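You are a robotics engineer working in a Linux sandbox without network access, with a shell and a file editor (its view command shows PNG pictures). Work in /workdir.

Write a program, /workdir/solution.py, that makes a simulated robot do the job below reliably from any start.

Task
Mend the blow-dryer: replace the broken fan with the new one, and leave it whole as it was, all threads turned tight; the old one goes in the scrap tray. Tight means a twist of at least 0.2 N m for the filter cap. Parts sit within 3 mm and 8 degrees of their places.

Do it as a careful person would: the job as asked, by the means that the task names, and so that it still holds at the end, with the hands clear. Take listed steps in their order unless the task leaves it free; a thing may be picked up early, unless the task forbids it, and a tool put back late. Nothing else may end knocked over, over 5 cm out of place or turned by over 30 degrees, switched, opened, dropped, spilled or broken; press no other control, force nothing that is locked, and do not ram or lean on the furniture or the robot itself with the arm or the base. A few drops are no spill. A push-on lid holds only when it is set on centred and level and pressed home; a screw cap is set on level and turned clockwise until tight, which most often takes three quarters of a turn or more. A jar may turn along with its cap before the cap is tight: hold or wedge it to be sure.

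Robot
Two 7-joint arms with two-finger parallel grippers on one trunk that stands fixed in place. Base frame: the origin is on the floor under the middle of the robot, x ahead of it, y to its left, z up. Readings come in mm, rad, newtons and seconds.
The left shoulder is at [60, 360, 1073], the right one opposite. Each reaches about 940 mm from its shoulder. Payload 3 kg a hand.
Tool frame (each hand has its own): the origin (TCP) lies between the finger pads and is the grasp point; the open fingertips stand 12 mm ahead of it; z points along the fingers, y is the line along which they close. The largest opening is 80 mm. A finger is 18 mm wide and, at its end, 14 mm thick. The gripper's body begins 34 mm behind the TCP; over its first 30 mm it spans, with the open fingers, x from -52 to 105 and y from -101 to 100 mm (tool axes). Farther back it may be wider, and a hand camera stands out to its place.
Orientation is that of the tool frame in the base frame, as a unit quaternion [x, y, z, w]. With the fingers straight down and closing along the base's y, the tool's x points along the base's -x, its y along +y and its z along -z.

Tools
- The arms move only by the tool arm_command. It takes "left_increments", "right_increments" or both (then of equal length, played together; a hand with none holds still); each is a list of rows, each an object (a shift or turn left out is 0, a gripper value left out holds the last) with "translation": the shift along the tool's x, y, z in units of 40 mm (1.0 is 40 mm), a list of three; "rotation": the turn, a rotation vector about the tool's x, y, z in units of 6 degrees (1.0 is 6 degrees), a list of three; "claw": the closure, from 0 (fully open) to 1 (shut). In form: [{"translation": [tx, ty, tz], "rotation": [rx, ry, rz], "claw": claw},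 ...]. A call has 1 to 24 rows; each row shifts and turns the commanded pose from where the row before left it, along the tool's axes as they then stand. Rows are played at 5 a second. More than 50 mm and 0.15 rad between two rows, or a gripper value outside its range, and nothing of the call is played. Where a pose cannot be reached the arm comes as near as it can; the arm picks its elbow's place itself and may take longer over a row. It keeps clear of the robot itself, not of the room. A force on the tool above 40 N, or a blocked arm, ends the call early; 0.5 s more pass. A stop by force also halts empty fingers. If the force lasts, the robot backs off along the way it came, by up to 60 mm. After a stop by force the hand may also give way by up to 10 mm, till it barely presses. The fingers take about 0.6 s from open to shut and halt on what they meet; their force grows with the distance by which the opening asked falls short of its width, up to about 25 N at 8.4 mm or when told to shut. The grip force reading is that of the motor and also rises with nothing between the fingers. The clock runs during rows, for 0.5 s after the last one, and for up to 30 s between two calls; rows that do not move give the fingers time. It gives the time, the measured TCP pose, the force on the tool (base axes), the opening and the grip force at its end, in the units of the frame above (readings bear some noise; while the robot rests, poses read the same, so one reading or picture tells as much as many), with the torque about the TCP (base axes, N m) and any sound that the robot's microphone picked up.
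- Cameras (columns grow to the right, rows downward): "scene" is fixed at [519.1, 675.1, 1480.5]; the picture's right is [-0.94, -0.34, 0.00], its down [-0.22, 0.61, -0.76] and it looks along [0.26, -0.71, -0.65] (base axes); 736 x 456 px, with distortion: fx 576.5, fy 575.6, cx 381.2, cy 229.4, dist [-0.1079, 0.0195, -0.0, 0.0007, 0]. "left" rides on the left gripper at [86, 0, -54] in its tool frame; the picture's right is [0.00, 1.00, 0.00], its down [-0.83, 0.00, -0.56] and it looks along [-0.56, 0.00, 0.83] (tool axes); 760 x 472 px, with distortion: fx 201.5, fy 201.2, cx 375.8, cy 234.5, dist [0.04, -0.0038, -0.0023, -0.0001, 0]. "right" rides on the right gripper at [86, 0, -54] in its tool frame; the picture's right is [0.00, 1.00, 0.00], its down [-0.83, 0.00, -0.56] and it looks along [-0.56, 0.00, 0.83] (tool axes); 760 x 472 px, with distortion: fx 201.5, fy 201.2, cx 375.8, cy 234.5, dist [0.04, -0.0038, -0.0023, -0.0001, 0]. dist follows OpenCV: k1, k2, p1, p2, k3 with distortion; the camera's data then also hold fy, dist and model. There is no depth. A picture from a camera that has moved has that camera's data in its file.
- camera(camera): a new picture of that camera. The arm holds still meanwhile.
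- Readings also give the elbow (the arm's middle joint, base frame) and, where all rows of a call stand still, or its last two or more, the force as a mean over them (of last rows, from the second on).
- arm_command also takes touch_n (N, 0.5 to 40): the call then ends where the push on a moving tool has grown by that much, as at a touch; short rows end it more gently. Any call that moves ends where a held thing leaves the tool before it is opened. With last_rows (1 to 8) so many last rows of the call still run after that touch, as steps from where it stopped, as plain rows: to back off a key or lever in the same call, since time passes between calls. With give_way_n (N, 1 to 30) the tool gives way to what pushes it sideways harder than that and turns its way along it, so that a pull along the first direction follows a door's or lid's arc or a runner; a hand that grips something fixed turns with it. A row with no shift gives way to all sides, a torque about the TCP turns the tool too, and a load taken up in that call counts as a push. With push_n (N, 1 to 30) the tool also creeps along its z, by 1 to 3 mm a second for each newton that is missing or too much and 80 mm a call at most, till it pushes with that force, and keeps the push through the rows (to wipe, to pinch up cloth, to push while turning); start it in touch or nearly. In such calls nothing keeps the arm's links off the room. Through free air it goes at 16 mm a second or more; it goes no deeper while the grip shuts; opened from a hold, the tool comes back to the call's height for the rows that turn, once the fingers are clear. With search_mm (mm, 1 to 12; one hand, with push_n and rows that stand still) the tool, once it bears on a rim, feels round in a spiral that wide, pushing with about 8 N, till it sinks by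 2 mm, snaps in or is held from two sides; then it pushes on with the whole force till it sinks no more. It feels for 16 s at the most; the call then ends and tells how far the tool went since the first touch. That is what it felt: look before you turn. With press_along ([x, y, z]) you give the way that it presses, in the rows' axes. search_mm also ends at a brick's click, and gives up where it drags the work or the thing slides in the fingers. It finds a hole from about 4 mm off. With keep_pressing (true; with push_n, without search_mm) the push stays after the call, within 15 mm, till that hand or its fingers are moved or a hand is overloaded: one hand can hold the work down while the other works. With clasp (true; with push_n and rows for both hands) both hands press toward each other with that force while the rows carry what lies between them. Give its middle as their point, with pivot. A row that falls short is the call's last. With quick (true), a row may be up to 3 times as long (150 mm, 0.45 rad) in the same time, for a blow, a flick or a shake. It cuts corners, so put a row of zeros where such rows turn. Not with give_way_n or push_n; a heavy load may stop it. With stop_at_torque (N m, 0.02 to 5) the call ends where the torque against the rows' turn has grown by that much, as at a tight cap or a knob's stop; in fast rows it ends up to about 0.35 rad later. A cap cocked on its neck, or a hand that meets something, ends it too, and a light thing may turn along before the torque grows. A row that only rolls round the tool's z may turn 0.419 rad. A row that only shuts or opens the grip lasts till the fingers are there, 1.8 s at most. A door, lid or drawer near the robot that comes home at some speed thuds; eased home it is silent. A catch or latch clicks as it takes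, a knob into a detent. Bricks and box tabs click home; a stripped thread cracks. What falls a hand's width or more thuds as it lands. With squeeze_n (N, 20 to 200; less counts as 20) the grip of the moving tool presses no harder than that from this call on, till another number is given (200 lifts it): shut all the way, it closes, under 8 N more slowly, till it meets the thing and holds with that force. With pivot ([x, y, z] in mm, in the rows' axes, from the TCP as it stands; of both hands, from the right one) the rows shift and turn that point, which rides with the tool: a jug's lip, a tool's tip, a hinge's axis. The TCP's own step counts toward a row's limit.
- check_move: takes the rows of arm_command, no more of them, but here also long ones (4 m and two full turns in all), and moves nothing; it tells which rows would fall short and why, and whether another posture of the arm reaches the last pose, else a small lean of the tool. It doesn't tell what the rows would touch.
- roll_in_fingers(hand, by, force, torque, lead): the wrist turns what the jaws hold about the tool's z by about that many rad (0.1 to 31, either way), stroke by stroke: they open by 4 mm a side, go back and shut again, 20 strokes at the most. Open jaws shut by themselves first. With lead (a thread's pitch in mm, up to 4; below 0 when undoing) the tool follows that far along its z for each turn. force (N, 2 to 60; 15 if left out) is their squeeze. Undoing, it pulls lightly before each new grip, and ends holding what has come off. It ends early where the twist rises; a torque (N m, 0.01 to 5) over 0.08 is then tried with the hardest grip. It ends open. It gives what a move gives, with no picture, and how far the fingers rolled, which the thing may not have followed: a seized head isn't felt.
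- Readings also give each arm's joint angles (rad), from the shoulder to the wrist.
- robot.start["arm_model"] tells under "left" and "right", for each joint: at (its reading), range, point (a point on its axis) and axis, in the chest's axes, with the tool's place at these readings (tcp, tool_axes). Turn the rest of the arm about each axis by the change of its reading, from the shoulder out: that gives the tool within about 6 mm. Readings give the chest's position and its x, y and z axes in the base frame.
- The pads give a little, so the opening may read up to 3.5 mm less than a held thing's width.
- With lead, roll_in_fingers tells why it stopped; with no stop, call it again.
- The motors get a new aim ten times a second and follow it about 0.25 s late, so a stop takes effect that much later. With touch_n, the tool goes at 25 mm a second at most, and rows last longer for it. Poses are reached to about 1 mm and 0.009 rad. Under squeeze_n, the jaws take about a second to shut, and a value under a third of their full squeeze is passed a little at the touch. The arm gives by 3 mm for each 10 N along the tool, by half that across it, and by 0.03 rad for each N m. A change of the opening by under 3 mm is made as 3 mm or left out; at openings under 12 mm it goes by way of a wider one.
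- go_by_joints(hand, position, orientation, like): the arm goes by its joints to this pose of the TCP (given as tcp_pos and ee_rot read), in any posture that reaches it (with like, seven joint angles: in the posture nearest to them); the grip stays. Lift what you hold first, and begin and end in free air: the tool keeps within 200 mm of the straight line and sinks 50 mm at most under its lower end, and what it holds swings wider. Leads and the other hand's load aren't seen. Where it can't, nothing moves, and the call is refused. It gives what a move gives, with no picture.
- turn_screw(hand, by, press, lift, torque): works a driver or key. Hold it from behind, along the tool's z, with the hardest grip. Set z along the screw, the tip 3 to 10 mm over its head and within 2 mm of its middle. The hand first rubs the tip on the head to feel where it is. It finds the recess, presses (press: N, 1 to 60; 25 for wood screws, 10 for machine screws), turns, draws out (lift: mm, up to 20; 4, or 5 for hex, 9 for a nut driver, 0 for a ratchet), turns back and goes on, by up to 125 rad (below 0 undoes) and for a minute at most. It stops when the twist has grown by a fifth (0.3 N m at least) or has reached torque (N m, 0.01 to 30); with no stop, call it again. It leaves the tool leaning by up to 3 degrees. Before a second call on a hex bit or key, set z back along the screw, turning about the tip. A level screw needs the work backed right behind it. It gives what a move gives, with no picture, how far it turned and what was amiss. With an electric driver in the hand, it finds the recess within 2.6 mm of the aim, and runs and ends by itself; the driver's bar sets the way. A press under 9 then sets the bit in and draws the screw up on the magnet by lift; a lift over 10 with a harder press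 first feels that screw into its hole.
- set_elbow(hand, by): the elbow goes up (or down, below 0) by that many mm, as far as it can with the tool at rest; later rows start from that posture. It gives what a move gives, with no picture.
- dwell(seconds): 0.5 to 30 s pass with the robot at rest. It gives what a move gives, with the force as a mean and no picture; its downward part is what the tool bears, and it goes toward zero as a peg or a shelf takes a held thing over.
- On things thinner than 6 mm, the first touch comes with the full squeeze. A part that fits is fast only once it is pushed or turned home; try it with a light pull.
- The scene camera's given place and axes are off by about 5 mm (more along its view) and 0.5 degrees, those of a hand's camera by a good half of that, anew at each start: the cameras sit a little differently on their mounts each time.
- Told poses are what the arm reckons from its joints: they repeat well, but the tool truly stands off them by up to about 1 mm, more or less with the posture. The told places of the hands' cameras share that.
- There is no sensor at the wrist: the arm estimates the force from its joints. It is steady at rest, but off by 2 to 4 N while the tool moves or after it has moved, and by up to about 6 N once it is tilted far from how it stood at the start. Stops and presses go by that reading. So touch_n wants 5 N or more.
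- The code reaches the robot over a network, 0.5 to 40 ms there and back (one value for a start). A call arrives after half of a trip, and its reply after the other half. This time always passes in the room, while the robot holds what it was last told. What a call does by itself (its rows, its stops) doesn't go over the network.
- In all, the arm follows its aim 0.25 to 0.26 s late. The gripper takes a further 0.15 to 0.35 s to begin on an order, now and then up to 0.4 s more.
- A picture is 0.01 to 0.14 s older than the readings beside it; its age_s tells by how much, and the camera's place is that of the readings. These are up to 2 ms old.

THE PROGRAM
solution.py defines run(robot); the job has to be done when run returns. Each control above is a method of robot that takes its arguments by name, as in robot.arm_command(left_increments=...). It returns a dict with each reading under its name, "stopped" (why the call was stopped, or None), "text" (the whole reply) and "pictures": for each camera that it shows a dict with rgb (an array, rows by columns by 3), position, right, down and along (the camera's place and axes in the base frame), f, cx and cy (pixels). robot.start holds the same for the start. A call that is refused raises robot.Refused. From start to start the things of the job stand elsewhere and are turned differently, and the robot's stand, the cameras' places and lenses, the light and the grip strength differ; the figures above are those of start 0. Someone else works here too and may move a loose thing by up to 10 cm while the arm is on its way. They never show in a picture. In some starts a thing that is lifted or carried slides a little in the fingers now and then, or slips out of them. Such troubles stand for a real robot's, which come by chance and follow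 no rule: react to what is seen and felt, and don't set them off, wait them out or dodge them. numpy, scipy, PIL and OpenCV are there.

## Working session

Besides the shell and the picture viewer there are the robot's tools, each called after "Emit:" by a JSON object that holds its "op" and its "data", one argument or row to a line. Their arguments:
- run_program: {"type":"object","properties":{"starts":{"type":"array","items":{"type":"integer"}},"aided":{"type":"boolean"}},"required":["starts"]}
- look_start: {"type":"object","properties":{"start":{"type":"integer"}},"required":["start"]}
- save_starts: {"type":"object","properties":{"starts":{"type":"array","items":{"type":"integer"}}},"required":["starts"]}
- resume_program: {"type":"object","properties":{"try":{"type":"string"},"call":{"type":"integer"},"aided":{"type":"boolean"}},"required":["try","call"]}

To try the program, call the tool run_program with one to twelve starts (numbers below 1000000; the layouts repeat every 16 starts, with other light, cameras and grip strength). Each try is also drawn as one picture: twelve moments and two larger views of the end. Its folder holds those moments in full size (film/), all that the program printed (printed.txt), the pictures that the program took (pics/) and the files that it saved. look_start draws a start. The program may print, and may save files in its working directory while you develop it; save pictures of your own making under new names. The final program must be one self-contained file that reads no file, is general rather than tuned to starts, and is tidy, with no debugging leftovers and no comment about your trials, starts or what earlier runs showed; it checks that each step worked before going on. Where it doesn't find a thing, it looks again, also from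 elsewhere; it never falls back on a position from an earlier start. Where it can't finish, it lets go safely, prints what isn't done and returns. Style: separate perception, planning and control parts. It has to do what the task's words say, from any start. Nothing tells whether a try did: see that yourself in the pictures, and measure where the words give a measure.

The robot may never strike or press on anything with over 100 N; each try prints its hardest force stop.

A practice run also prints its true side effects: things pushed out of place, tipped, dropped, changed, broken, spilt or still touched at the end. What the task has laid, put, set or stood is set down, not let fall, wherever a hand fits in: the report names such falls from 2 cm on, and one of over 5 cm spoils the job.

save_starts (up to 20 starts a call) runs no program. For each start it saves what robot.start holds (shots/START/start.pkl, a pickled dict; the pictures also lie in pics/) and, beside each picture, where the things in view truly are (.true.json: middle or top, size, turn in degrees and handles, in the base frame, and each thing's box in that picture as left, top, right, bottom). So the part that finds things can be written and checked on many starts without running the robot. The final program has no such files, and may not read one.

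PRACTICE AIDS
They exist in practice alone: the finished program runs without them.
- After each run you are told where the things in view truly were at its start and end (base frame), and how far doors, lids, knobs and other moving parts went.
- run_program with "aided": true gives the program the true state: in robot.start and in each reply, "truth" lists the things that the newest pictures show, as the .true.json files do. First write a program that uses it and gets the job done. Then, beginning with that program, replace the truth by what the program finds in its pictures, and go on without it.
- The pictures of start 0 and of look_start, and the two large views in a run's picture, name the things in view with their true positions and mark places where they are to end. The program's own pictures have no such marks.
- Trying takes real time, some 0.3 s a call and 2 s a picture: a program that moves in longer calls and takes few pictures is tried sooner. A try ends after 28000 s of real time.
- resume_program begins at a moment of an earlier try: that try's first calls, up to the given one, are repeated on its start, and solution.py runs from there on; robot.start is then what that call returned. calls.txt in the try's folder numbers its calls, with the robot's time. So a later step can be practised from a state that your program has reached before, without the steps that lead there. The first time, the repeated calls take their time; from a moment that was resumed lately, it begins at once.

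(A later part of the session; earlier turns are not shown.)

```bash
cd /workdir; cat src/d_ctrl.py; cat src/e_job.py
```

```text
# ---------------------------------------------------------------------------------------------
# Control
# ---------------------------------------------------------------------------------------------

PART_GONE = "left the tool"


class Lost(Trouble):
    """A part is not where it was thought to be, in the fingers or near a point."""

    def __init__(self, message, point):
        super().__init__(message)
        self.point = point


class Missing(Trouble):
    """A part is nowhere to be found."""


class Blocked(Trouble):
    """An arm has met something in its way."""


class HemmedIn(Trouble):
    """There is no room for a hand round a part."""


class Link:
    """The robot and its newest readings."""

    def __init__(self, robot):
        self.robot = robot
        self.reading = robot.start

    def ask(self, control, **arguments):
        try:
            return getattr(self.robot, control)(**arguments)
        except self.robot.Refused as refusal:
            raise Trouble(f"{control} was refused: {refusal}") from None

    def call(self, control, **arguments):
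        """Use a control that moves the robot, and keep its readings."""
        self.reading = self.ask(control, **arguments)
        return self.reading

    def heard(self, sound):
        return any(line.startswith("heard") and sound in line for line in self.reading["text"].splitlines())


class Hand:
    """One arm with its gripper and camera."""

    def __init__(self, link, side):
        self.link, self.side = link, side
        self.mount = None
        self.holding = None
        self.grip = None
        self.blocked = []

    def read(self, name):
        return np.array(self.link.reading[f"{self.side}_{name}"], float)

    @property
    def point(self):
        return self.read("tcp_pos")

    @property
    def axes(self):
        return Rotation.from_quat(self.read("ee_rot")).as_matrix()

    @property
    def gap(self):
        return float(self.read("finger_gap"))

    @property
    def lift_force(self):
        return self.read("wrist_force")[2]

    @property
    def pose(self):
        axes = self.axes
        yaw = np.degrees(np.arctan2(-axes[0, 1], axes[1, 1]))
        wrist = np.degrees(self.read("joint angles")[6] - 0.45) * (1 if self.side == "left" else -1)
        yaw += 360 * round((wrist - yaw) / 360)
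        return Pose(self.point, yaw, np.degrees(np.arctan2(axes[:, 2] @ heading(yaw), -axes[2, 2])))

    def rows_along(self, path, step=40.0, turn_step=7.5):
        rows, point, axes = [], self.point, self.axes
        for start, goal in itertools.pairwise([self.pose, *path]):
            for pose in steps_between(start, goal, step, turn_step):
                rotation = Rotation.from_matrix(axes.T @ pose.axes).as_rotvec(degrees=True)
                rows.append({"translation": (axes.T @ (pose.point - point) / 40).tolist(),
                             "rotation": (rotation / 6).tolist()})
                point, axes = pose.point, pose.axes
        return rows

    def command(self, rows, **options):
        """Play rows. Returns why they were cut short, or None."""
        for first in range(0, len(rows), 24):
            reply = self.link.call("arm_command", **{f"{self.side}_increments": rows[first:first + 24]}, **options)
            self.check_hold()
            if reply["stopped"]:
                return reply["stopped"]
        return None

    def check_hold(self):
        part = self.holding
        if part and (self.gap < part.grip_width - 5 or PART_GONE in (self.link.reading["stopped"] or "")):
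            self.holding = None
            raise Lost(f"the {part.name} slipped out of the fingers", self.point)

    def can_follow(self, *path):
        rows = self.rows_along(path, step=120.0, turn_step=40.0)
        reply = self.link.ask("check_move", **{f"{self.side}_increments": rows})
        return "every row is in reach" in reply["text"]

    def move(self, *path, step=40.0):
        stopped = self.command(self.rows_along(path, step))
        if stopped and PART_GONE in stopped:
            stopped = self.command(self.rows_along(path, step))
        if stopped and np.linalg.norm(self.point - path[-1].point) > 6:
            raise Blocked(f"the {self.side} arm did not get through: {stopped}")

    def settle(self, pose, within=0.35):
        """Move to a pose, and correct until the readings agree with it sideways."""
        self.move(pose, step=20.0)
        for _ in range(4):
            if np.linalg.norm((self.point - pose.point)[:2]) <= within:
                break
            self.move(pose)

    def path_over(self, pose, height):
        """Up to a safe height, across, and no farther down than that."""
        now = self.pose
        rise = [within_reach(self.side, now.lifted_to(height), 0.0)] if now.point[2] < height - 3 else []
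        return rise + [within_reach(self.side, pose.lifted_to(max(height, pose.point[2])), 0.0)]

    def lower(self, pose, step=5.0, force=6.0):
        """Go gently toward a pose. Returns whether something was touched on the way."""
        return bool(self.command(self.rows_along([pose], step), touch_n=force))

    def touch_down(self, pose):
        """Go down until the load bears. A touch above the pose counts only if it is felt there again."""
        for _ in range(4):
            before = self.point[2]
            touched = self.lower(pose.shifted(-10 * UP), step=4.0)
            if not touched or self.point[2] < pose.point[2] + 2 or self.point[2] > before - 3:
                return

    def shift(self, by, step=20.0, **options):
        """Shift the commanded pose, which keeps whatever push the hand already has."""
        count = max(1, int(np.ceil(np.linalg.norm(by) / step)))
        return self.command([{"translation": (self.axes.T @ by / count / 40).tolist()}] * count, **options)

    def open(self, opening=FULL_OPENING):
        self.holding = None
        self.command([{"claw": 1 - opening / FULL_OPENING}])

    def take(self, part, pose, leeway=2.0):
        """Come down round a part and shut the fingers on it. A pose that it does not get to is kept in mind."""
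        self.open(approach_opening(part))
        self.blocked.append(pose)
        self.settle(pose.shifted((part.height - part.tips_above_foot + 10) * UP))
        if self.lower(pose, force=8.0) and self.point[2] > pose.point[2] + leeway:
            raise Trouble(f"the fingers met something on the way to the {part.name}")
        self.blocked.pop()
        self.command([{"claw": 1.0}])
        if abs(self.gap - part.grip_width) > leeway + 0.5:
            self.open(approach_opening(part))
            raise Lost(f"the fingers did not get hold of the {part.name}", self.point)
        self.holding, self.grip = part, pose

    def let_go(self, opening, rise):
        self.open(opening)
        self.move(within_reach(self.side, self.pose.shifted(rise * UP), -3.0), step=15.0)

    def screw(self, way, torque, goal):
        """Turn what the fingers hold along its thread. Returns whether that ended with the goal's words."""
        self.holding = None
        for _ in range(3):
            stopped = self.link.call("roll_in_fingers", hand=self.side, by=16 * way, force=25, torque=torque,
                                     lead=THREAD_PITCH * way)["stopped"]
            if stopped:
                return goal in stopped
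        return False

    def look(self):
        picture = self.link.ask("camera", camera=self.side)["pictures"][self.side]
        if self.mount is None and self.gap > FULL_OPENING - 5:
            self.mount = calibrated_mount(View(picture, self.point, self.axes, self.gap))
        return View(picture, self.point, self.axes, self.gap, self.mount)


# ---------------------------------------------------------------------------------------------
# The job
# ---------------------------------------------------------------------------------------------

ATTEMPTS = 8
LOOK_ROUNDS = 3
TIGHT_TORQUE = 0.5
# How far above its seat a part is still clear of the dryer, and below what height it counts as gone in.
ENTRY = {NEW_FAN: (18.0, 8.0), BASKET: (34.0, 4.5), CAP: (48.0, 9.0)}


class Job:
    """The steps of the repair. Each checks its own result and is tried again after a trouble."""

    def __init__(self, robot):
        self.link = Link(robot)
        self.hands = {side: Hand(self.link, side) for side in SHOULDER}
        self.scene = None
        self.worker = None

    def run(self):
        steps = [("find the dryer, the tray and the new fan", self.survey, None),
                 ("take off the filter cap", self.set_aside, CAP),
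                 ("take out the lint basket", self.set_aside, BASKET),
                 ("put the broken fan in the scrap tray", self.scrap, OLD_FAN),
                 ("press the new fan on", self.put_on, NEW_FAN),
                 ("put the lint basket back", self.put_on, BASKET),
                 ("screw the filter cap tight", self.put_on, CAP)]
        undone = [words for words, *_ in steps]
        for words, step, part in steps:
            try:
                self.persist(step, part) if part else step()
                undone.remove(words)
            except Trouble as trouble:
                print(f"Could not {words}, because {trouble}.")
                if not (isinstance(trouble, Missing) and part == OLD_FAN):
                    break
        self.withdraw()
        print(f"Not done: {'; '.join(undone)}." if undone else "The blow-dryer is mended.")

    def persist(self, step, part):
        """Try a step until it works, but not on and on against something that is in the way."""
        trouble, blocks = None, 0
        for _ in range(ATTEMPTS):
            try:
                if trouble:
                    print(f"Trying again, because {trouble}.")
                    self.recover(part, trouble)
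                return step(part)
            except Missing:
                raise
            except Trouble as newest:
                trouble, blocks = newest, blocks + isinstance(newest, Blocked)
                if blocks > 1:
                    break
        raise trouble

    def recover(self, part, trouble):
        """Get back to empty hands, with the part on the dryer or upright in a known place."""
        scene = self.scene
        for hand in self.hands.values():
            self.unload(hand)
            hand.move(*hand.path_over(hand.pose, self.height))
        if isinstance(trouble, HemmedIn):
            self.make_room(part)
        if isinstance(trouble, Lost):
            scene.fitted = [other for other in scene.fitted if other != part]
            if np.linalg.norm((trouble.point - scene.axis)[:2]) < 45 and self.look_at_dryer(part) is not None:
                scene.fitted.append(part)
        scene.lying.pop(part, None)
        if part not in scene.fitted:
            self.search(part)

    def withdraw(self):
        for action, hand in itertools.product((self.unload, self.put_back, self.rest), self.hands.values()):
            try:
                action(hand)
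            except Trouble as trouble:
                print(f"The {hand.side} hand could not be cleared, because {trouble}.")

    # Moving about

    @property
    def height(self):
        return self.scene.bench + PASSING_HEIGHT if self.scene else 1050.0

    def rest(self, hand):
        home = Pose(np.array([480.0, 380.0 * OUTWARD[hand.side], 1050.0]))
        if np.linalg.norm(hand.point - home.point) > 20:
            hand.move(*hand.path_over(home, self.height))

    def use(self, side):
        """One hand, with the other out of its way."""
        for hand in self.hands.values():
            if hand.side != side:
                self.rest(hand)
        return self.hands[side]

    def travel(self, hand, pose):
        hand.move(*hand.path_over(pose, self.height), pose)

    def first_reachable(self, hand, poses, purpose):
        for pose in poses[:15]:
            if hand.can_follow(*hand.path_over(pose, self.height), pose):
                return pose
        raise Trouble(f"the {hand.side} hand has no clear way to {purpose}")

    # Looking

    def survey(self):
        views, axis = [], None
        for x, y in ((600, 200), (560, 130), (620, 330)):
            for hand in self.hands.values():
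                self.travel(hand, Pose(np.array([x, y * OUTWARD[hand.side], 1070.0])))
                hand.open()
            views += [hand.look() for hand in self.hands.values()]
            axis = find_dryer(views)
            if axis is not None:
                break
        else:
            raise Trouble("the dryer was not found")
        scene = self.scene = Scene(axis, 0.0)
        self.worker = self.hands[sides_by_reach(scene.seat(CAP) + 60 * UP)[0]]
        for round_number in range(LOOK_ROUNDS):
            views += self.tour(round_number)
            scene.axis = fit_shape(views, CAP_EDGES, scene.seat(CAP), (5, 5, 5))[0] - CAP.seat * UP
            scene.axis = self.inspect(CAP) - CAP.seat * UP
            missing = describe_bench(views, scene)
            if not missing:
                return
        raise Trouble(f"{missing} was not found")

    def tour(self, round_number):
        """Pictures of the whole bench from above; the working hand takes the last of them."""
        views = []
        for hand in sorted(self.hands.values(), key=lambda hand: hand is self.worker):
            self.use(hand.side)
            for pose in tour_poses(self.scene, hand.side, round_number):
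                self.travel(hand, pose)
                views.append(hand.look())
        return views

    def look_at_dryer(self, part):
        """The foot of a part on the dryer, or with no part the motor's top; None if it is not seen there."""
        hand, scene = self.use(self.worker.side), self.scene
        top = scene.axis + (part.seat + part.height if part else SHAFT_TIP - 10) * UP
        for round_number in range(LOOK_ROUNDS):
            views = []
            for pose in inspection_poses(hand.side, top, round_number):
                if np.linalg.norm((hand.point - pose.point)[:2]) < 40:
                    hand.move(pose)
                else:
                    self.travel(hand, pose)
                hand.open()
                views.append(hand.look())
            found = find_seated(views, scene, part) if part else find_motor(views, scene)
            if found is not None:
                return found
        return None

    def inspect(self, part):
        found = self.look_at_dryer(part)
        if found is None:
            raise Lost(f"the {part.name if part else 'bare motor'} was not seen on the dryer", self.scene.axis)
        return found

    def search(self, part):
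        """Look over the whole bench for a part and for what it may have hit, and stand it up if it has fallen."""
        scene = self.scene
        for round_number in range(LOOK_ROUNDS):
            views = self.tour(round_number)
            self.tray_has_stayed(views)
            for other, before in scene.lying.items():
                foot = find_standing(views, scene, other, before, 150)
                scene.lying[other] = before if foot is None else foot
            finder, radius = (find_cup, 420) if part in CUPS else (find_standing, 330)
            found = finder(views, scene, part, scene.axis, radius)
            if found is not None:
                scene.lying[part] = self.stand_up(part, found.middle) if part in CUPS else found
                return
        raise Missing(f"the {part.name} was not found on the bench")

    def look_round(self, part, spot):
        """How a cap or basket lies near a spot, from pictures taken all round it."""
        hand, views = self.use(sides_by_reach(spot)[0]), []
        for pose in circling_poses(self.scene, hand.side, spot):
            self.travel(hand, pose)
            hand.open()
            views.append(hand.look())
        lie = find_cup(views, self.scene, part, spot, 100)
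        if lie is None:
            raise Lost(f"the {part.name} is not where it was", spot)
        return lie

    def has_stayed(self, hand, part, within):
        """Look for a part on the bench, note where it is, and tell whether that is where it was."""
        before = self.scene.lying[part]
        foot = find_again(hand.look(), self.scene, part)
        if foot is None:
            raise Lost(f"the {part.name} is not where it was", before)
        self.scene.lying[part] = foot
        return np.linalg.norm(foot - before) < within

    def tray_has_stayed(self, views):
        """Note where the tray is if the views show it, and tell whether that is where it was."""
        before, found = self.scene.tray, find_tray(views, self.scene)
        if found:
            self.scene.tray, self.scene.tray_yaw = found
        return bool(found) and np.linalg.norm(self.scene.tray - before) < 8

    # Taking and setting down

    def take_off(self, part):
        """Lift a part off the dryer. Returns the hand that holds it."""
        foot = self.inspect(part)
        hand = self.pull_off(part, foot) if part in (OLD_FAN, NEW_FAN) else self.lift_off(part, foot)
        self.scene.fitted.remove(part)
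        return hand

    def lift_off(self, part, foot):
        """A cap at the very start of its thread can be neither lifted nor turned back, so it is screwed on first."""
        hand, raised = self.worker, foot[2] - self.scene.seat(part)[2]
        hand.take(part, Pose(foot + grip_height(part) * UP))
        if part == CAP and raised < 1.5 * THREAD_LENGTH:
            if raised > 0.5 * THREAD_LENGTH:
                hand.screw(1, TIGHT_TORQUE / 2, "torque asked")
            if not hand.screw(-1, 0.8, "come off"):
                hand.open()
                raise Trouble("the filter cap did not come off its thread")
            hand.holding = part
        hand.move(within_reach(hand.side, hand.pose.lifted_to(self.height), -3.0), step=10.0)
        return hand

    def pull_off(self, part, foot):
        """One hand holds the dryer down by its handle while the other pulls the fan off its shaft."""
        sides = sorted(SHOULDER, key=lambda side: -OUTWARD[side] * heading(self.scene.handle)[1])
        holder, puller = self.use(sides[0]), self.hands[sides[1]]
        hold = self.first_reachable(holder, holds_on_handle(self.scene, holder.side), "the handle")
        holder.move(*holder.path_over(hold, self.height))
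        holder.open(0.0)
        holder.move(hold.shifted(15 * UP))
        try:
            if not holder.lower(hold.shifted(-10 * UP), step=3.0) or holder.point[2] > hold.point[2] + 6:
                raise Trouble("the handle was not felt in its place")
            holder.shift(-5 * UP, step=2.0)
            pull = self.first_reachable(puller, pulls(self.scene, puller.side, foot, hold), f"the {part.name}")
            puller.open(approach_opening(part))
            self.travel(puller, pull.shifted(28 * UP))
            puller.take(part, pull)
            puller.shift(32 * UP, step=3.0)
            if not self.link.heard("pop") and puller.lift_force < -7:
                puller.lower(pull, force=8.0)
                puller.open(approach_opening(part))
                raise Trouble(f"the {part.name} did not come off its shaft")
            puller.move(within_reach(puller.side, puller.pose.shifted(15 * UP), 2.0))
        finally:
            holder.move(hold.shifted(15 * UP), hold.shifted(20 * UP - 130 * hold.axes[:, 2]))
            self.rest(holder)
        return puller

    def fetch(self, part, sides):
        """Take a part off the bench, following it if it has been moved. Returns the hand, still at the bench."""
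        scene = self.scene
        for _ in range(ATTEMPTS):
            hand, pose = self.plan_grasp(part, grasps(scene, sides, part))
            planned_at = scene.lying[part]
            hand.move(*hand.path_over(pose, self.height))
            if not self.has_stayed(hand, part, 8):
                continue
            hand.open(approach_opening(part))
            hand.move(pose.shifted(45 * UP))
            if self.has_stayed(hand, part, 4):
                hand.take(part, pose.shifted(scene.lying[part] - planned_at))
                return hand
        raise Trouble(f"the {part.name} did not stay in one place")

    def plan_grasp(self, part, ways):
        for side, poses in ways:
            for pose in [pose for pose in poses if not any(map(pose.is_like, self.hands[side].blocked))][:8]:
                hand = self.use(side)
                if hand.can_follow(*hand.path_over(pose, self.height), pose):
                    return hand, pose
        raise HemmedIn(f"there is no room to take the {part.name}")

    def set_down(self, hand, pose, opening):
        """Carry the held part to a pose, lower it until it bears, and let go of it."""
        part = hand.holding
        if np.linalg.norm((hand.point - pose.point)[:2]) > 10 or hand.point[2] < pose.point[2] + 32:
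            hand.move(*hand.path_over(pose, carrying_height(self.scene, hand.side, part, hand.pose, pose)))
        hand.move(pose.shifted(32 * UP))
        hand.touch_down(pose)
        self.scene.lying[part] = at_height(pose.point, self.scene.bench)
        self.scene.turned[part] += pose.yaw - hand.grip.yaw
        hand.let_go(opening, 60)

    def unload(self, hand):
        """Stand what a hand holds on the mat."""
        part = hand.holding
        if part:
            places = parking_places(self.scene, hand.side, part, hand.grip, self.worker.side)
            self.set_down(hand, self.first_reachable(hand, places, "a bare spot"), approach_opening(part))

    def put_back(self, hand):
        """Set what a hand holds down where it was taken."""
        if hand.holding:
            self.set_down(hand, hand.grip, approach_opening(hand.holding))

    def make_room(self, part):
        """Move the loose part that stands nearest to another one elsewhere on the mat."""
        scene = self.scene
        apart = {other: np.linalg.norm(foot - scene.lying[part]) for other, foot in scene.lying.items()
                 if other != part and not scene.in_tray(foot)}
        if min(apart.values(), default=np.inf) < 130:
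            other = min(apart, key=apart.get)
            self.unload(self.fetch(other, sides_by_reach(scene.lying[other])))

    def stand_up(self, part, spot):
        """Tip a cap or basket on its foot, by a quarter turn at a time. Returns where it stands."""
        scene = self.scene
        for _ in range(ATTEMPTS):
            lie = self.look_round(part, spot)
            if not lie.tilt:
                return lie.foot(part)
            scene.lying[part] = at_height(lie.middle, scene.bench)
            hand, grip = self.plan_grasp(part, tipping_grasps(scene, part, lie))
            hand.move(*hand.path_over(grip, self.height))
            hand.take(part, grip, leeway=4.0)
            places = tipping_places(scene, hand.side, part, lie, grip)
            self.set_down(hand, self.first_reachable(hand, places, "a bare spot"), part.grip_width + 10)
            spot = scene.lying.pop(part)
        raise Trouble(f"the {part.name} could not be stood up")

    # The steps

    def set_aside(self, part):
        if part in self.scene.fitted:
            hand = self.take_off(part)
            self.unload(hand)
            self.has_stayed(hand, part, 8)

    def scrap(self, part):
        scene = self.scene
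        if part in scene.lying and scene.in_tray(scene.lying[part]):
            return
        hand = self.take_off(part) if part in scene.fitted else self.fetch(part, sides_by_reach(scene.tray + 200 * UP))
        scene.lying.pop(part, None)
        for _ in range(3):
            pose = self.first_reachable(self.use(hand.side), tray_places(scene, hand.side, hand.grip.lean), "the tray")
            hand.move(*hand.path_over(pose, self.height - 30))
            if self.tray_has_stayed([hand.look()]):
                hand.move(pose.shifted(85 * UP))
                if self.tray_has_stayed([hand.look()]):
                    break
        else:
            raise Trouble("the scrap tray did not stay in one place")
        self.set_down(hand, pose, part.grip_width + 10)
        hand.move(pose.shifted(90 * UP))
        self.tray_has_stayed([hand.look()])
        self.has_stayed(hand, part, 8)
        if not scene.in_tray(scene.lying[part]):
            raise Trouble(f"the {part.name} is beside the tray")

    def put_on(self, part):
        scene = self.scene
        self.set_aside(part)
        if scene.target is None:
            scene.target = self.inspect(scene.fitted[-1] if scene.fitted else None)
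        hand = self.fetch(part, sorted(SHOULDER, key=lambda side: side != self.worker.side))
        gripped = (scene.lying.pop(part) - hand.point) @ hand.axes * (1, 0, 1)
        hand.move(hand.pose.shifted(40 * UP), step=15.0)
        poses = fittings(scene, hand.side, part, hand.grip) if hand is self.worker else []
        if not poses:
            raise Trouble(f"the {part.name} has to be gripped anew")
        self.insert(part, poses[0], gripped)
        scene.fitted.append(part)
        scene.turned[part] += poses[0].yaw - hand.grip.yaw
        scene.target = None
        fast = self.press_home() if part == NEW_FAN else part == BASKET or hand.screw(1, TIGHT_TORQUE, "torque asked")
        hand.let_go(approach_opening(part), part.height + 10)
        if not fast:
            raise Trouble(f"the {part.name} did not get fast")
        foot = self.inspect(part)
        if np.linalg.norm(foot - scene.seat(part)) > 3.5:
            raise Trouble(f"the {part.name} does not sit in its place")
        scene.target = foot

    def insert(self, part, pose, gripped):
        """Lower the held part into its seat, trying round about if it comes to rest on a rim."""
        hand, (clear, gone_in) = self.worker, ENTRY[part]
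        hand.move(*hand.path_over(pose, pose.point[2] + clear + 27))
        carried = find_held(hand.look(), part, gripped)
        if carried is None or np.linalg.norm(carried - gripped) > 3.0:
            raise Trouble(f"the {part.name} has slid in the fingers")
        foot = at_height(self.scene.target, self.scene.seat(part)[2])
        pose = Pose(foot - pose.axes @ (carried + gripped) / 2, pose.yaw, pose.lean)
        for offset in peck_offsets():
            hand.settle(pose.shifted(offset + clear * UP))
            hand.lower(pose.shifted(offset - 8 * UP), step=3.0, force=5.0)
            if hand.point[2] < pose.point[2] + gone_in:
                return
            hand.move(hand.pose.lifted_to(pose.point[2] + clear), step=6.0)
        self.scene.target = None
        raise Trouble(f"the {part.name} did not go in")

    def press_home(self):
        """Push the held fan down its shaft. Returns whether it snapped on."""
        hand, snapped = self.worker, self.link.heard("snap")
        for _ in range(16):
            if snapped or hand.lift_force > 32:
                break
            hand.shift(-2 * UP)
            snapped = self.link.heard("snap")
        hand.shift(max(hand.lift_force, 0.0) / 2.2 * UP)
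        return snapped


def run(robot):
    Job(robot).run()
```

```bash
cd /workdir; cat src/a_head.py src/c_plan.py
```

```text
"""Replace the broken fan of a blow-dryer that stands nose-down in its stand.

Filter cap and lint basket come off and wait on the mat, the old fan goes in the scrap tray, the new
one is pressed on, and basket and cap go back. Lengths are in mm, in the base frame unless stated.
"""
import itertools
from collections import Counter
from dataclasses import dataclass, field, replace
from functools import cached_property

import cv2
import numpy as np
from scipy import ndimage, optimize
from scipy.spatial.transform import Rotation

UP = np.array([0.0, 0.0, 1.0])


@dataclass(frozen=True)
class Part:
    """A round part. Heights count from its foot, the seat's from the bench."""
    name: str
    radius: float
    height: float
    seat: float
    grip_width: float
    tips_above_foot: float

    def middle_height(self, tilt):
        """How high its middle is when it touches the bench at a tilt."""
        a = np.radians(tilt)
        return self.radius * abs(np.sin(a)) + self.height / 2 * abs(np.cos(a))


CAP = Part("filter cap", 29.5, 52.0, 118.0, 58.5, 25.0)
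BASKET = Part("lint basket", 23.0, 38.5, 124.0, 45.4, 16.5)
OLD_FAN = Part("broken fan", 19.5, 24.0, 131.0, 13.0, 13.5)
NEW_FAN = Part("new fan", 19.5, 24.0, 131.0, 13.0, 13.5)

THREAD_PITCH, THREAD_LENGTH = 3.0, 6.0
HANDLE_TOP, MOTOR_TOP, SHAFT_TIP = 105.0, 130.0, 146.0
TRAY_HALF, TRAY_RIM, TRAY_FLOOR = 50.0, 26.0, 4.0
LOW_CLUTTER = 42.0
FULL_OPENING = 80.0


class Trouble(Exception):
    """A step could not be done."""


def unit(v):
    return v / np.linalg.norm(v, axis=-1, keepdims=True)


def turn(axis, degrees):
    return Rotation.from_euler(axis, degrees, degrees=True).as_matrix()


def heading(degrees):
    a = np.radians(degrees)
    return np.stack([np.cos(a), np.sin(a), np.zeros_like(a)], -1)


def attitude(yaw, lean=0.0):
    """Fingers down with the camera behind them as seen along yaw; lean tips the fingers forward."""
    return turn("z", yaw) @ np.diag([-1.0, 1.0, -1.0]) @ turn("y", -lean)


def at_height(point, z):
    return np.array([point[0], point[1], z], float)


def lattice(*axes):
    return np.stack(np.meshgrid(*axes, indexing="ij"), -1).reshape(-1, len(axes))


# ---------------------------------------------------------------------------------------------
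# Planning
# ---------------------------------------------------------------------------------------------

SHOULDER = {"left": np.array([60.0, 360.0, 1073.0]), "right": np.array([60.0, -360.0, 1073.0])}
OUTWARD = {"left": 1, "right": -1}
YAW_RANGE = {"left": (-200, 70), "right": (-70, 200)}
AMPLE_ROOM = 16.0
# Over the bench: here a hand passes over everything, even with a part that has slid down in its fingers.
PASSING_HEIGHT = 230.0
BODY_ROUNDING, WRIST_RADIUS = 10.0, 70.0
MOST_LEAN = {CAP: 0, BASKET: 15}
TIPPING_LEANS, LEAST_TIP, ASTRIDE = range(-55, 36, 10), 65, 8.0
# The gripper's body, its camera and the forearm's end, as corners in the tool frame.
BODY_BOXES = [
    [(-18, -101, -112), (18, 101, -34)],
    [(-28, -65, -112), (28, 65, -38)],
    [(-52, -16, -84), (-22, 16, -40)],
    [(70, -16, -82), (106, 16, -42)],
    [(22, -8, -100), (72, 8, -58)],
    [(-48, -48, -260), (48, 48, -102)],
]


@dataclass(frozen=True)
class Pose:
    point: np.ndarray
    yaw: float = 0.0
    lean: float = 0.0

    @property
    def axes(self):
        return attitude(self.yaw, self.lean)

    def shifted(self, by):
        return Pose(self.point + by, self.yaw, self.lean)

    def lifted_to(self, z):
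        return Pose(at_height(self.point, z), self.yaw, self.lean)

    def is_like(self, other):
        turned = np.hypot(self.yaw - other.yaw, self.lean - other.lean)
        return turned < 15 and np.linalg.norm(self.point - other.point) < 8


def steps_between(start, goal, step, turn_step):
    """The poses after start, up to goal, at most a step in mm and a turn in degrees apart."""
    shift, yaw, lean = goal.point - start.point, goal.yaw - start.yaw, goal.lean - start.lean
    count = max(1, int(np.ceil(max(np.linalg.norm(shift) / step, np.hypot(yaw, lean) / turn_step))))
    return [Pose(start.point + share * shift, start.yaw + share * yaw, start.lean + share * lean)
            for share in np.arange(1, count + 1) / count]


def spare_reach(side, pose):
    """How much farther the arm could stretch at this pose."""
    fingers = pose.axes[:, 2]
    to_wrist = pose.point - 207 * fingers - SHOULDER[side]
    along = to_wrist @ fingers
    return 719 - np.hypot(np.linalg.norm(to_wrist - along * fingers) - 88, along)


def wrist_middle(side, pose):
    fingers, back = pose.axes[:, 2], at_height(SHOULDER[side] - pose.point, 0)
    return pose.point - 207 * fingers + 88 * unit(back - (back @ fingers) * fingers)


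def within_reach(side, pose, spare=12.0):
    """The pose, drawn back toward the shoulder as far as the arm needs."""
    back = unit(at_height(SHOULDER[side] - pose.point, 0))
    while spare_reach(side, pose) < spare:
        pose = pose.shifted(4 * back)
    return pose


def hand_boxes(opening):
    h = opening / 2
    fingers = [[(-9, h, -8), (9, h + 14, 12)], [(-9, -h - 14, -8), (9, -h, 12)],
               [(-11, h, -34), (11, h + 27, -8)], [(-11, -h - 27, -34), (11, -h, -8)]]
    return np.array(BODY_BOXES + fingers, np.float32)


def box_points(low, high, spacing=6.0):
    grid = lattice(*[np.linspace(a, b, int((b - a) / spacing) + 2) for a, b in zip(low, high)])
    return grid[((grid == low) | (grid == high)).any(1)]


def post_points(foot, radius, height):
    ring = radius * heading(np.arange(0, 360, 340 / radius))
    side = [ring + z * UP for z in np.linspace(0, height, int(height / 6) + 2)]
    return foot + np.vstack(side + [ring / 2 + height * UP, [height * UP]])


def hand_points(pose, opening):
    return pose.point + np.vstack([box_points(*box, 12.0) for box in hand_boxes(opening)]) @ pose.axes.T


class Obstacles:
    """Points on everything that a hand has to keep off, above a level bench."""

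    def __init__(self, bench, clouds):
        self.bench = bench
        self.points = np.vstack(clouds).astype(np.float32)

    def near(self, places):
        middle = np.mean(places, axis=0)
        radius = 310 + np.linalg.norm(places - middle, axis=1).max()
        return Obstacles(self.bench, [self.points[np.linalg.norm(self.points - middle, axis=1) < radius]])

    def room(self, side, pose, opening):
        """How far the hand keeps off everything at a pose; below zero it is in something."""
        boxes, axes = hand_boxes(opening), pose.axes
        middle, half = boxes.mean(1), (boxes[:, 1] - boxes[:, 0]) / 2
        lowest = (middle @ axes[2] - half @ np.abs(axes[2]))[:len(BODY_BOXES)].min()
        local = ((self.points - pose.point) @ axes).astype(np.float32)
        local = local[(local[:, 2] < 12 + AMPLE_ROOM) & (np.abs(local[:, 0] - 27) < 79 + AMPLE_ROOM)]
        rounding = BODY_ROUNDING * (np.arange(len(boxes), dtype=np.float32) < 2)
        beyond = np.abs(local[:, None] - middle) - half + rounding[:, None]
        outside, inside = np.linalg.norm(np.maximum(beyond, 0), axis=-1), np.minimum(beyond.max(-1), 0)
        nearest = (outside + inside - rounding).min(initial=AMPLE_ROOM)
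        wrist = wrist_middle(side, pose).astype(np.float32)
        to_wrist = np.linalg.norm(self.points - wrist, axis=1).min(initial=wrist[2] - self.bench)
        return min(nearest, to_wrist - WRIST_RADIUS, pose.point[2] + lowest - self.bench)


def obstacles(scene, ignoring=None, extra=(), trim=0.0):
    """All that stands on the bench. The clutter's columns are an outer bound, which trim lowers."""
    along_handle = turn("z", scene.handle).T
    sheet = scene.axis + lattice([0.0], np.arange(-400, 401, 6.0), np.arange(0, 261, 6.0))
    sheet[:, 0] -= scene.backdrop.distance(sheet) / scene.backdrop.normal[0]
    clouds = [post_points(scene.axis, 36, CAP.seat), post_points(scene.axis, 28, scene.dryer_height),
              scene.axis + box_points((25, -14, 0), (136, 14, HANDLE_TOP)) @ along_handle,
              scene.axis + box_points((85, -27, 0), (97, 27, 96)) @ along_handle,
              sheet, scene.clutter - trim * UP, *extra]
    apart = np.linalg.norm((scene.low_clutter - scene.lying.get(ignoring, scene.axis))[:, :2], axis=1)
    clouds.append(scene.low_clutter[apart > (approach_opening(ignoring) / 2 + 38 if ignoring else 0)])
    walls = box_points((-TRAY_HALF, -TRAY_HALF, 0), (TRAY_HALF, TRAY_HALF, TRAY_RIM))
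    clouds.append(scene.tray + walls[np.abs(walls[:, :2]).max(1) == TRAY_HALF] @ turn("z", scene.tray_yaw).T)
    clouds += [post_points(foot, part.radius, part.height) for part, foot in scene.lying.items() if part != ignoring]
    return Obstacles(scene.bench, clouds)


def grip_height(part, lean=0.0):
    """Height of the TCP over the foot of a gripped part."""
    a = np.radians(abs(lean))
    return part.tips_above_foot + 12 * np.cos(a) + 9 * np.sin(a)


def approach_opening(part):
    return min(FULL_OPENING, part.grip_width + 20)


def yaws(side, step=10):
    return range(YAW_RANGE[side][0], YAW_RANGE[side][1] + 1, step)


def ranked(side, options, around, opening, least_room=2.0):
    """Of (pose, cost) options, the poses that are clear and in reach, best first."""
    if not options:
        return []
    around, scored = around.near([pose.point for pose, _ in options]), []
    for pose, cost in options:
        reach = min(spare_reach(side, pose), spare_reach(side, pose.shifted(50 * UP)))
        room = around.room(side, pose, opening) if reach > 0 else -np.inf
        if room >= least_room:
            scored.append((cost - room - 0.2 * min(reach, 15), len(scored), pose))
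    return [pose for *_, pose in sorted(scored)]


def sides_by_reach(point):
    """The arms, first the one that best reaches straight down on a point."""
    return sorted(SHOULDER, key=lambda side: -spare_reach(side, Pose(point)))


def grasps(scene, sides, part):
    """Lists of ways for an arm to take an upright part off the bench, from the roomiest to the tightest."""
    foot, leaning = scene.lying[part], sorted(range(-25, 41, 5), key=abs)
    passes = [((0,), 0, 6), (leaning, 0, 2), (leaning, 15, 2), (leaning, 30, 2), (leaning, 30, -4)]
    for leans, trim, least_room in passes:
        for side in sides:
            options = [(Pose(foot + grip_height(part, lean) * UP, yaw, lean), 0.2 * abs(lean) + 0.01 * abs(yaw))
                       for lean in leans for yaw in yaws(side, 5)]
            yield side, ranked(side, options, obstacles(scene, part, trim=trim), approach_opening(part), least_room)


def fittings(scene, side, part, grip):
    """Poses that hold a part upright on its seat: the cap along its axis, the basket best turned as it was."""
    if abs(grip.lean) > MOST_LEAN.get(part, 90):
        return []
    wanted = grip.yaw - scene.turned[part] if part == BASKET else 0
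    poses = [Pose(scene.seat(part) + grip_height(part, grip.lean) * UP, yaw, grip.lean)
             for yaw in sorted(yaws(side, 5), key=lambda yaw: -heading(yaw - wanted)[0])]
    return [pose for pose in poses if spare_reach(side, pose.shifted(30 * UP)) > -2]


def off_the_way(point, start, end):
    """How far a point is from the straight way between two others."""
    way = end - start
    return np.linalg.norm(point - start - way * np.clip((point - start) @ way / (way @ way), 0, 1))


def open_spots(scene, part):
    """Bare spots of the mat with their costs, best first.

    A good spot is near the dryer and well off everything else, and no part has to be carried over another.
    """
    things = obstacles(scene, ignoring=part).points[::3, :2]
    others = [scene.tray] + [foot for other, foot in scene.lying.items() if other != part]
    spots = []
    for spot in scene.bare_spots:
        gap = min(np.linalg.norm(things - spot[:2], axis=1).min(), scene.inside_mat(spot) + 4) - part.radius
        if gap > 20:
            lane = min(min(off_the_way(spot, scene.axis, foot), off_the_way(foot, scene.axis, spot)) for foot in others)
            spots.append((spot, 0.02 * np.linalg.norm(spot - scene.axis) - 0.3 * min(gap, 65) - 0.2 * min(lane, 80)))
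    return sorted(spots, key=lambda option: option[1])


def parking_places(scene, side, part, grip, fitter):
    """Poses that stand a held part on the mat: best not where it was taken, and well in reach of the fitting arm."""
    def drawback(spot):
        spare = min(spare_reach(arm, Pose(spot + grip_height(part) * UP)) for arm in (side, fitter))
        return 3 * max(8 - spare, 0) + 10 * (np.linalg.norm((spot - grip.point)[:2]) < 25)

    spots = sorted(((spot, cost + drawback(spot)) for spot, cost in open_spots(scene, part)), key=lambda pair: pair[1])
    options = [(Pose(spot + grip_height(part, grip.lean) * UP, yaw, grip.lean), cost + toll)
               for spot, cost in spots[:80] for yaw, toll in ((0, 0), (40, 0.8), (-40, 0.8), (70, 10), (-70, 10))]
    return ranked(side, options, obstacles(scene, ignoring=part), approach_opening(part), least_room=6.0)


def carrying_height(scene, side, part, start, goal):
    """The least height at which a hand and the part it holds pass well clear of everything."""
    around = obstacles(scene, ignoring=part).near([start.point, goal.point])
    bulk = np.hypot(part.radius, grip_height(part)) + AMPLE_ROOM

    def is_clear(pose):
        return (np.linalg.norm(around.points - pose.point, axis=1).min(initial=np.inf) > bulk
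                and around.room(side, pose, FULL_OPENING) > 12)

    heights = np.arange(max(start.point[2], goal.point[2]) + 40, scene.bench + PASSING_HEIGHT, 20)
    clear = (z for z in heights if all(map(is_clear, steps_between(start.lifted_to(z), goal.lifted_to(z), 15, 7.5))))
    return next(clear, scene.bench + PASSING_HEIGHT)


def astride(middle, yaw, lean):
    """The pose in which the fingertips reach just past a part's middle."""
    return Pose(middle - ASTRIDE * attitude(yaw, lean)[:, 2], yaw, lean)


def carried_top(lie, grip, yaw, lean):
    """Where the top of a gripped part points once the hand has turned to another yaw and lean."""
    return attitude(yaw, lean) @ grip.axes.T @ lie.axes[:, 2]


def tipped(lie, grip, lean):
    """How many degrees nearer to upright a gripped part is once the hand is at another lean."""
    return lie.tilt - np.degrees(np.arccos(np.clip(carried_top(lie, grip, 0, lean)[2], -1, 1)))


def tips_enough(lie, grip, lean):
    """Whether a part that is let go at that lean falls on toward upright rather than back."""
    return tipped(lie, grip, lean) >= min(LEAST_TIP, lie.tilt - 15)


def grips_across(side, lie, must_tip):
    """Grips across the axis of a fallen part, with their costs."""
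    options = []
    for yaw in lie.yaw + np.arange(-540, 541, 15 if lie.tilt == 180 else 180):
        for lean in TIPPING_LEANS if YAW_RANGE[side][0] <= yaw <= YAW_RANGE[side][1] else ():
            grip = astride(lie.middle, yaw, lean)
            best = max(TIPPING_LEANS[1:-1], key=lambda other: tipped(lie, grip, other))
            if tips_enough(lie, grip, best) or not must_tip:
                options.append((grip, -0.2 * tipped(lie, grip, best) if must_tip else 0.2 * abs(lean)))
    return options


def tipping_grasps(scene, part, lie):
    """Lists of ways for an arm to take a fallen part, first those from which it can be tipped."""
    for must_tip, trim, least_room in ((True, 0, 4), (False, 0, 4), (False, 30, 0)):
        for side in sides_by_reach(lie.middle):
            around = obstacles(scene, part, trim=trim)
            yield side, ranked(side, grips_across(side, lie, must_tip), around, approach_opening(part), least_room)


def leads_on(around, part, lie, grip, pose):
    """Whether a fallen part that is let go at a pose comes to stand upright, or else can be tipped from there."""
    top = carried_top(lie, grip, pose.yaw, pose.lean)
    if top[2] > 0.7:
        return True
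    tilt = 180 if top[2] < -0.7 else 90
    middle = at_height(pose.point + ASTRIDE * pose.axes[:, 2], around.bench + part.middle_height(tilt))
    after = Lie(middle, tilt, np.degrees(np.arctan2(top[1], top[0])))
    return any(ranked(side, grips_across(side, after, True), around, FULL_OPENING, 6) for side in SHOULDER)


def tipping_places(scene, side, part, lie, grip):
    """Poses that set a fallen part on the mat: tipped toward upright or else as it is, and not set to roll off."""
    around, spots, poses = obstacles(scene, ignoring=part), open_spots(scene, part), []
    spots = spots[::len(spots) // 25 + 1]
    for leans in ([lean for lean in TIPPING_LEANS if tips_enough(lie, grip, lean)], [grip.lean]):
        options = []
        for (spot, cost), yaw, lean in itertools.product(spots, yaws(side, 20), leans):
            gain, across = tipped(lie, grip, lean), abs(carried_top(lie, grip, yaw, lean)[1])
            pose = astride(spot + part.middle_height(lie.tilt - gain) * UP, yaw, lean)
            options.append((pose, cost - 0.4 * gain + 8 * across + 0.02 * abs(yaw - grip.yaw)))
        clear = ranked(side, options, around, FULL_OPENING, least_room=6.0)
        poses += [*itertools.islice((pose for pose in clear if leads_on(around, part, lie, grip, pose)), 5), *clear[:2]]
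    return poses


def holds_on_handle(scene, side):
    """Poses that rest shut fingertips on the handle, leaning away to leave room over the fan."""
    spot = scene.axis + 55 * heading(scene.handle) + HANDLE_TOP * UP
    options = []
    for yaw, lean in itertools.product(yaws(side), (45, 52)):
        aside = abs((yaw - scene.handle) % 360 - 180)
        if aside <= 70:
            axes = attitude(yaw, lean)
            options.append((Pose(spot - axes @ (9, 0, 12), yaw, lean), 0.1 * aside + 0.1 * lean))
    around = obstacles(scene)
    around.points = around.points[np.linalg.norm(around.points - spot, axis=1) > 45]
    return ranked(side, options, around, 0.0)


def pulls(scene, side, foot, other_hand):
    """Ways to take a seated fan by its hub beside the hand that holds the dryer down."""
    around = obstacles(scene, extra=[hand_points(other_hand, 0.0), hand_points(other_hand.shifted(-30 * UP), 0.0)])
    around.points = around.points[np.linalg.norm(around.points[:, :2] - foot[:2], axis=1) > 30]
    options = [(Pose(foot + grip_height(OLD_FAN, lean) * UP, yaw, lean), 0.1 * lean + 0.01 * abs(yaw))
               for lean in (0, 8, 15, 22, 28) for yaw in yaws(side)]
    return ranked(side, options, around, approach_opening(OLD_FAN), least_room=5.0)


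def tray_places(scene, side, held_lean):
    """Poses that set the old fan on the tray's floor, at most a little tilted."""
    options = []
    for offset in lattice((-15, 0, 15), (-15, 0, 15), (0,)):
        foot = scene.tray + turn("z", scene.tray_yaw) @ offset + TRAY_FLOOR * UP
        for tilt, yaw in itertools.product((0, 7, 14), yaws(side)):
            lean = held_lean - tilt
            point = foot + (grip_height(OLD_FAN, held_lean) + OLD_FAN.radius * np.sin(np.radians(tilt))) * UP
            options.append((Pose(point, yaw, lean), 0.2 * tilt + 0.08 * np.linalg.norm(offset) + 0.03 * abs(yaw)))
    return ranked(side, options, obstacles(scene), OLD_FAN.grip_width + 10)


def tour_poses(scene, side, round_number):
    """Where an arm looks down on the bench from; later rounds look from other places."""
    outward, away = OUTWARD[side], 30 * round_number
    spots = [(-110 - away, 60 - away), (-110 + away, 190), (-15 - away, 185)]
    return [within_reach(side, Pose(scene.axis + (x, outward * y, 250))) for x, y in spots]


def inspection_poses(side, top, round_number):
    """Two poses from which the hand's camera sees the top of the dryer from different sides."""
    pair = ((-70, 0), (-105, -30), (30, -45))[round_number]
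    return [within_reach(side, Pose(top + (32 + 6 * round_number) * UP, OUTWARD[side] * yaw), 2) for yaw in pair]


def circling_poses(scene, side, spot):
    """Poses from which the hand's camera sees a spot of the bench from all round, each as low as there is room."""
    around, poses = obstacles(scene), []
    for yaw in OUTWARD[side] * np.array([60, 0, -75, -150]):
        column = [within_reach(side, Pose(at_height(spot, scene.bench + z) - 25 * heading(yaw), yaw))
                  for z in (140, 185, PASSING_HEIGHT)]
        poses.append(next((pose for pose in column if around.room(side, pose, FULL_OPENING) > 12), column[-1]))
    return poses


def peck_offsets():
    """Where to try a part that does not go in at once: on the spot, then on two rings round it."""
    return np.vstack([np.zeros(3), 1.5 * heading(np.arange(0, 360, 60)), 3.0 * heading(np.arange(0, 360, 36))])
```

```bash
cd /workdir; cat dev/build.sh dev/spy.py; ls runs | tail -30; sed -n 115,135p runs/046_start109/calls.txt | cut -c1-400
```

```text
#!/bin/sh
cd /workdir
if [ "$1" = spy ]; then cat src/*.py dev/spy.py $2 > solution.py; else cat src/*.py > solution.py; fi
python -m pyflakes solution.py 2>/dev/null | head; python -c "import ast;ast.parse(open('/workdir/solution.py').read())"


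import pickle, traceback, inspect, time
np.set_printoptions(suppress=True,linewidth=200,precision=1)
LOG=open('log.txt','w',buffering=1)
class Spy:
    def __init__(s,robot):
        s.r=robot; s.start=robot.start; s.Refused=robot.Refused; s.known={}; s.last=robot.start; s.slow=0; s.note(robot.start); s.calls=0; s.job=None
    def note(s,rep):
        for t in rep.get('truth') or []:
            if 'centre' in t or 'top' in t: s.known[t['name']]=t
    def log(s,*a): print(s.calls,*a,file=LOG)
    def where(s):
        st=[f for f in inspect.stack(0)[2:] if isinstance(f.frame.f_locals.get('self'),Job) and f.function not in('run','persist','travel')]
        part=next((f.frame.f_locals['part'].name.split()[0] for f in st if f.frame.f_locals.get('part')),'')
        return '-'.join([f.function.replace('_','') for f in st[::-1]][-3:]+[part])
    def __getattr__(s,name):
        def f(**kw):
            rep=getattr(s.r,name)(**kw); s.note(rep); s.calls+=1
            if name=='camera':
                k=kw['camera']; tag=s.where(); pic={a:b for a,b in rep['pictures'][k].items() if a!='rgb'}
                h=s.job.hands.get(k); m=h and h.mount
                pickle.dump(dict(pic=pic,side=k,call=s.calls,tag=tag,p=s.last.get(k+'_tcp_pos'),q=s.last.get(k+'_ee_rot'),gap=s.last.get(k+'_finger_gap'),truth=rep.get('truth'),mount=m and (m.place,m.axes,m.gains)),open(f'{s.calls:03d}_{tag}.pkl','wb'))
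                if h and h.holding and rep.get('truth'):
                    t=s.known[h.holding.name]; s.log('   inhand',tag,(np.array(t['centre'])-h.point)@h.axes,'tilt',t['tilt'],'gap',h.gap)
            elif name=='check_move':
                if 'every row' not in rep['text']: s.log('   check:',s.where(),rep['text'][:160].replace('\n',' '))
            else:
                s.last=rep
                x=[l.replace("the force on the tool changed by as much as was asked; the commanded pose now lies on the row's line",'touch')[:130] for l in rep['text'].split('\n') if not l.startswith(('left','right','chest','time'))]
                if x: s.log('   |',s.where(),x,*[f"{k} {np.array(rep[k+'_tcp_pos'])} F{np.array(rep[k+'_wrist_force'])}" for k in SHOULDER if k+'_increments' in kw or kw.get('hand')==k])
            return rep
        return f
    def foot(s,name):
        t=s.known.get(name)
        return np.full(3,np.nan) if not t else at_height(t['centre'],t['foot_top_z'][0])
SPY=None
def _wrap(name,part_at=None):
    g=globals()[name]
    def f(*a):
        t=time.process_time(); r=g(*a); part=a[part_at] if part_at else None
        err=''
        if r is not None and name=='find_cup': err=f"TRUE {SPY.known.get(part.name)}"[:150]
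        elif r is not None and part and name!='find_held': err=f"err {r-SPY.foot(part.name)} tilt {SPY.known.get(part.name,{}).get('tilt')}"
        if r is None and part: err=f"TRUTH {SPY.foot(part.name)} tilt {SPY.known.get(part.name,{}).get('tilt')}"
        if name=='find_held': err=f'ref {a[2]}'
        SPY.log(name,part.name if part else '',r,err,'q %.2f'%LASTQ[0],'%.1fs'%(time.process_time()-t)); return r
    globals()[name]=f
LASTQ=[0]
_fs=fit_shape
def fit_shape(*a):
    r=_fs(*a); LASTQ[0]=r[1]; return r
for _n,_p in (('find_cup',2),('find_standing',2),('find_seated',2),('find_motor',None),('find_held',1),('find_tray',None),('find_dryer',None),('find_handle',None)): _wrap(_n,_p)
def _logged(cls,name):
    g=getattr(cls,name)
    def f(obj,*a,**k):
        r=g(obj,*a,**k); SPY.log(name,*[getattr(x,'name',getattr(x,'side',x)) for x in a if not isinstance(x,list) and not inspect.isgenerator(x)],'->',r if name!='plan_grasp' else (r[0].side,r[1])); return r
    setattr(cls,name,f)
for _n in ('first_reachable','plan_grasp'): _logged(Job,_n)
_rec=Job.recover
def _recover(obj,part,trouble):
    SPY.log('TROUBLE',trouble); return _rec(obj,part,trouble)
Job.recover=_recover
def run(robot):
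    global SPY
    SPY=Spy(robot); job=SPY.job=Job(SPY)
    try: job.run()
    except Exception: print(traceback.format_exc()[-900:])
    SPY.log('END',SPY.last['time'],{k:(v.get('centre') or v.get('top'),v.get('tilt')) for k,v in SPY.known.items() if k.split()[-1] in('cap','fan','basket','tray')})
_ch=carrying_height
def carrying_height(sc,side,part,a,b):
    t=time.process_time(); z=_ch(sc,side,part,a,b); SPY.log('carry',part.name,round(z-sc.bench),'%.1fs'%(time.process_time()-t)); return z
043_start85
043_start86
044_start16
044_start20
044_start21
044_start75
045_start87
045_start88
045_start89
045_start90
045_start91
045_start92
045_start93
045_start94
045_start95
045_start96
045_start97
045_start98
046_start100
046_start101
046_start102
046_start103
046_start104
046_start105
046_start106
046_start107
046_start108
046_start109
046_start110
046_start99
115 207.6 s check_move
116 209.3 s arm_command
117 209.3 s camera
118 211.9 s check_move
119 213.5 s arm_command
120 213.5 s camera
121 214.2 s arm_command
122 215.7 s arm_command
123 215.7 s camera
124 216.5 s arm_command
125 217.4 s arm_command
126 219.2 s arm_command
127 220.6 s arm_command
128 223.0 s arm_command
129 226.3 s arm_command
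130 226.3 s camera
131 227.9 s arm_command
132 227.9 s camera
133 229.3 s arm_command
134 229.3 s camera
135 232.0 s arm_command
```

```bash
cd /workdir; cp solution.py dev/clean_v5pre.py; dev/build.sh spy; cat runs/046_start109/printed.txt; ls runs/046_start109 runs/046_start109/pics | head -100
```

```text
Trying again, because the left arm did not get through: stopped in row 2 (left hand): the force on the tool passed its limit at 40 N (the readings are from after the stop); the commanded pose is now the measured one.
The blow-dryer is mended.
runs/046_start109:
calls.txt
film
film.png
pics
printed.txt
solution.py

runs/046_start109/pics:
000_left.json
000_left.png
000_right.json
000_right.png
000_scene.json
000_scene.png
005_left.json
005_left.png
006_right.json
006_right.png
010_right.json
010_right.png
012_right.json
012_right.png
014_right.json
014_right.png
018_left.json
018_left.png
020_left.json
020_left.png
023_left.json
023_left.png
026_left.json
026_left.png
030_left.json
030_left.png
034_left.json
034_left.png
037_left.json
037_left.png
054_left.json
054_left.png
057_left.json
057_left.png
061_left.json
061_left.png
077_left.json
077_left.png
080_left.json
080_left.png
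084_left.json
084_left.png
108_right.json
108_right.png
110_right.json
110_right.png
117_right.json
117_right.png
118_right.json
118_right.png
122_left.json
122_left.png
126_left.json
126_left.png
129_left.json
129_left.png
132_left.json
132_left.png
135_left.json
135_left.png
139_left.json
139_left.png
142_left.json
142_left.png
150_right.json
150_right.png
152_right.json
152_right.png
154_right.json
154_right.png
157_left.json
157_left.png
159_left.json
159_left.png
161_left.json
161_left.png
165_left.json
165_left.png
168_left.json
168_left.png
175_left.json
175_left.png
199_left.json
199_left.png
202_left.json
202_left.png
205_left.json
205_left.png
208_left.json
208_left.png
220_left.json
```

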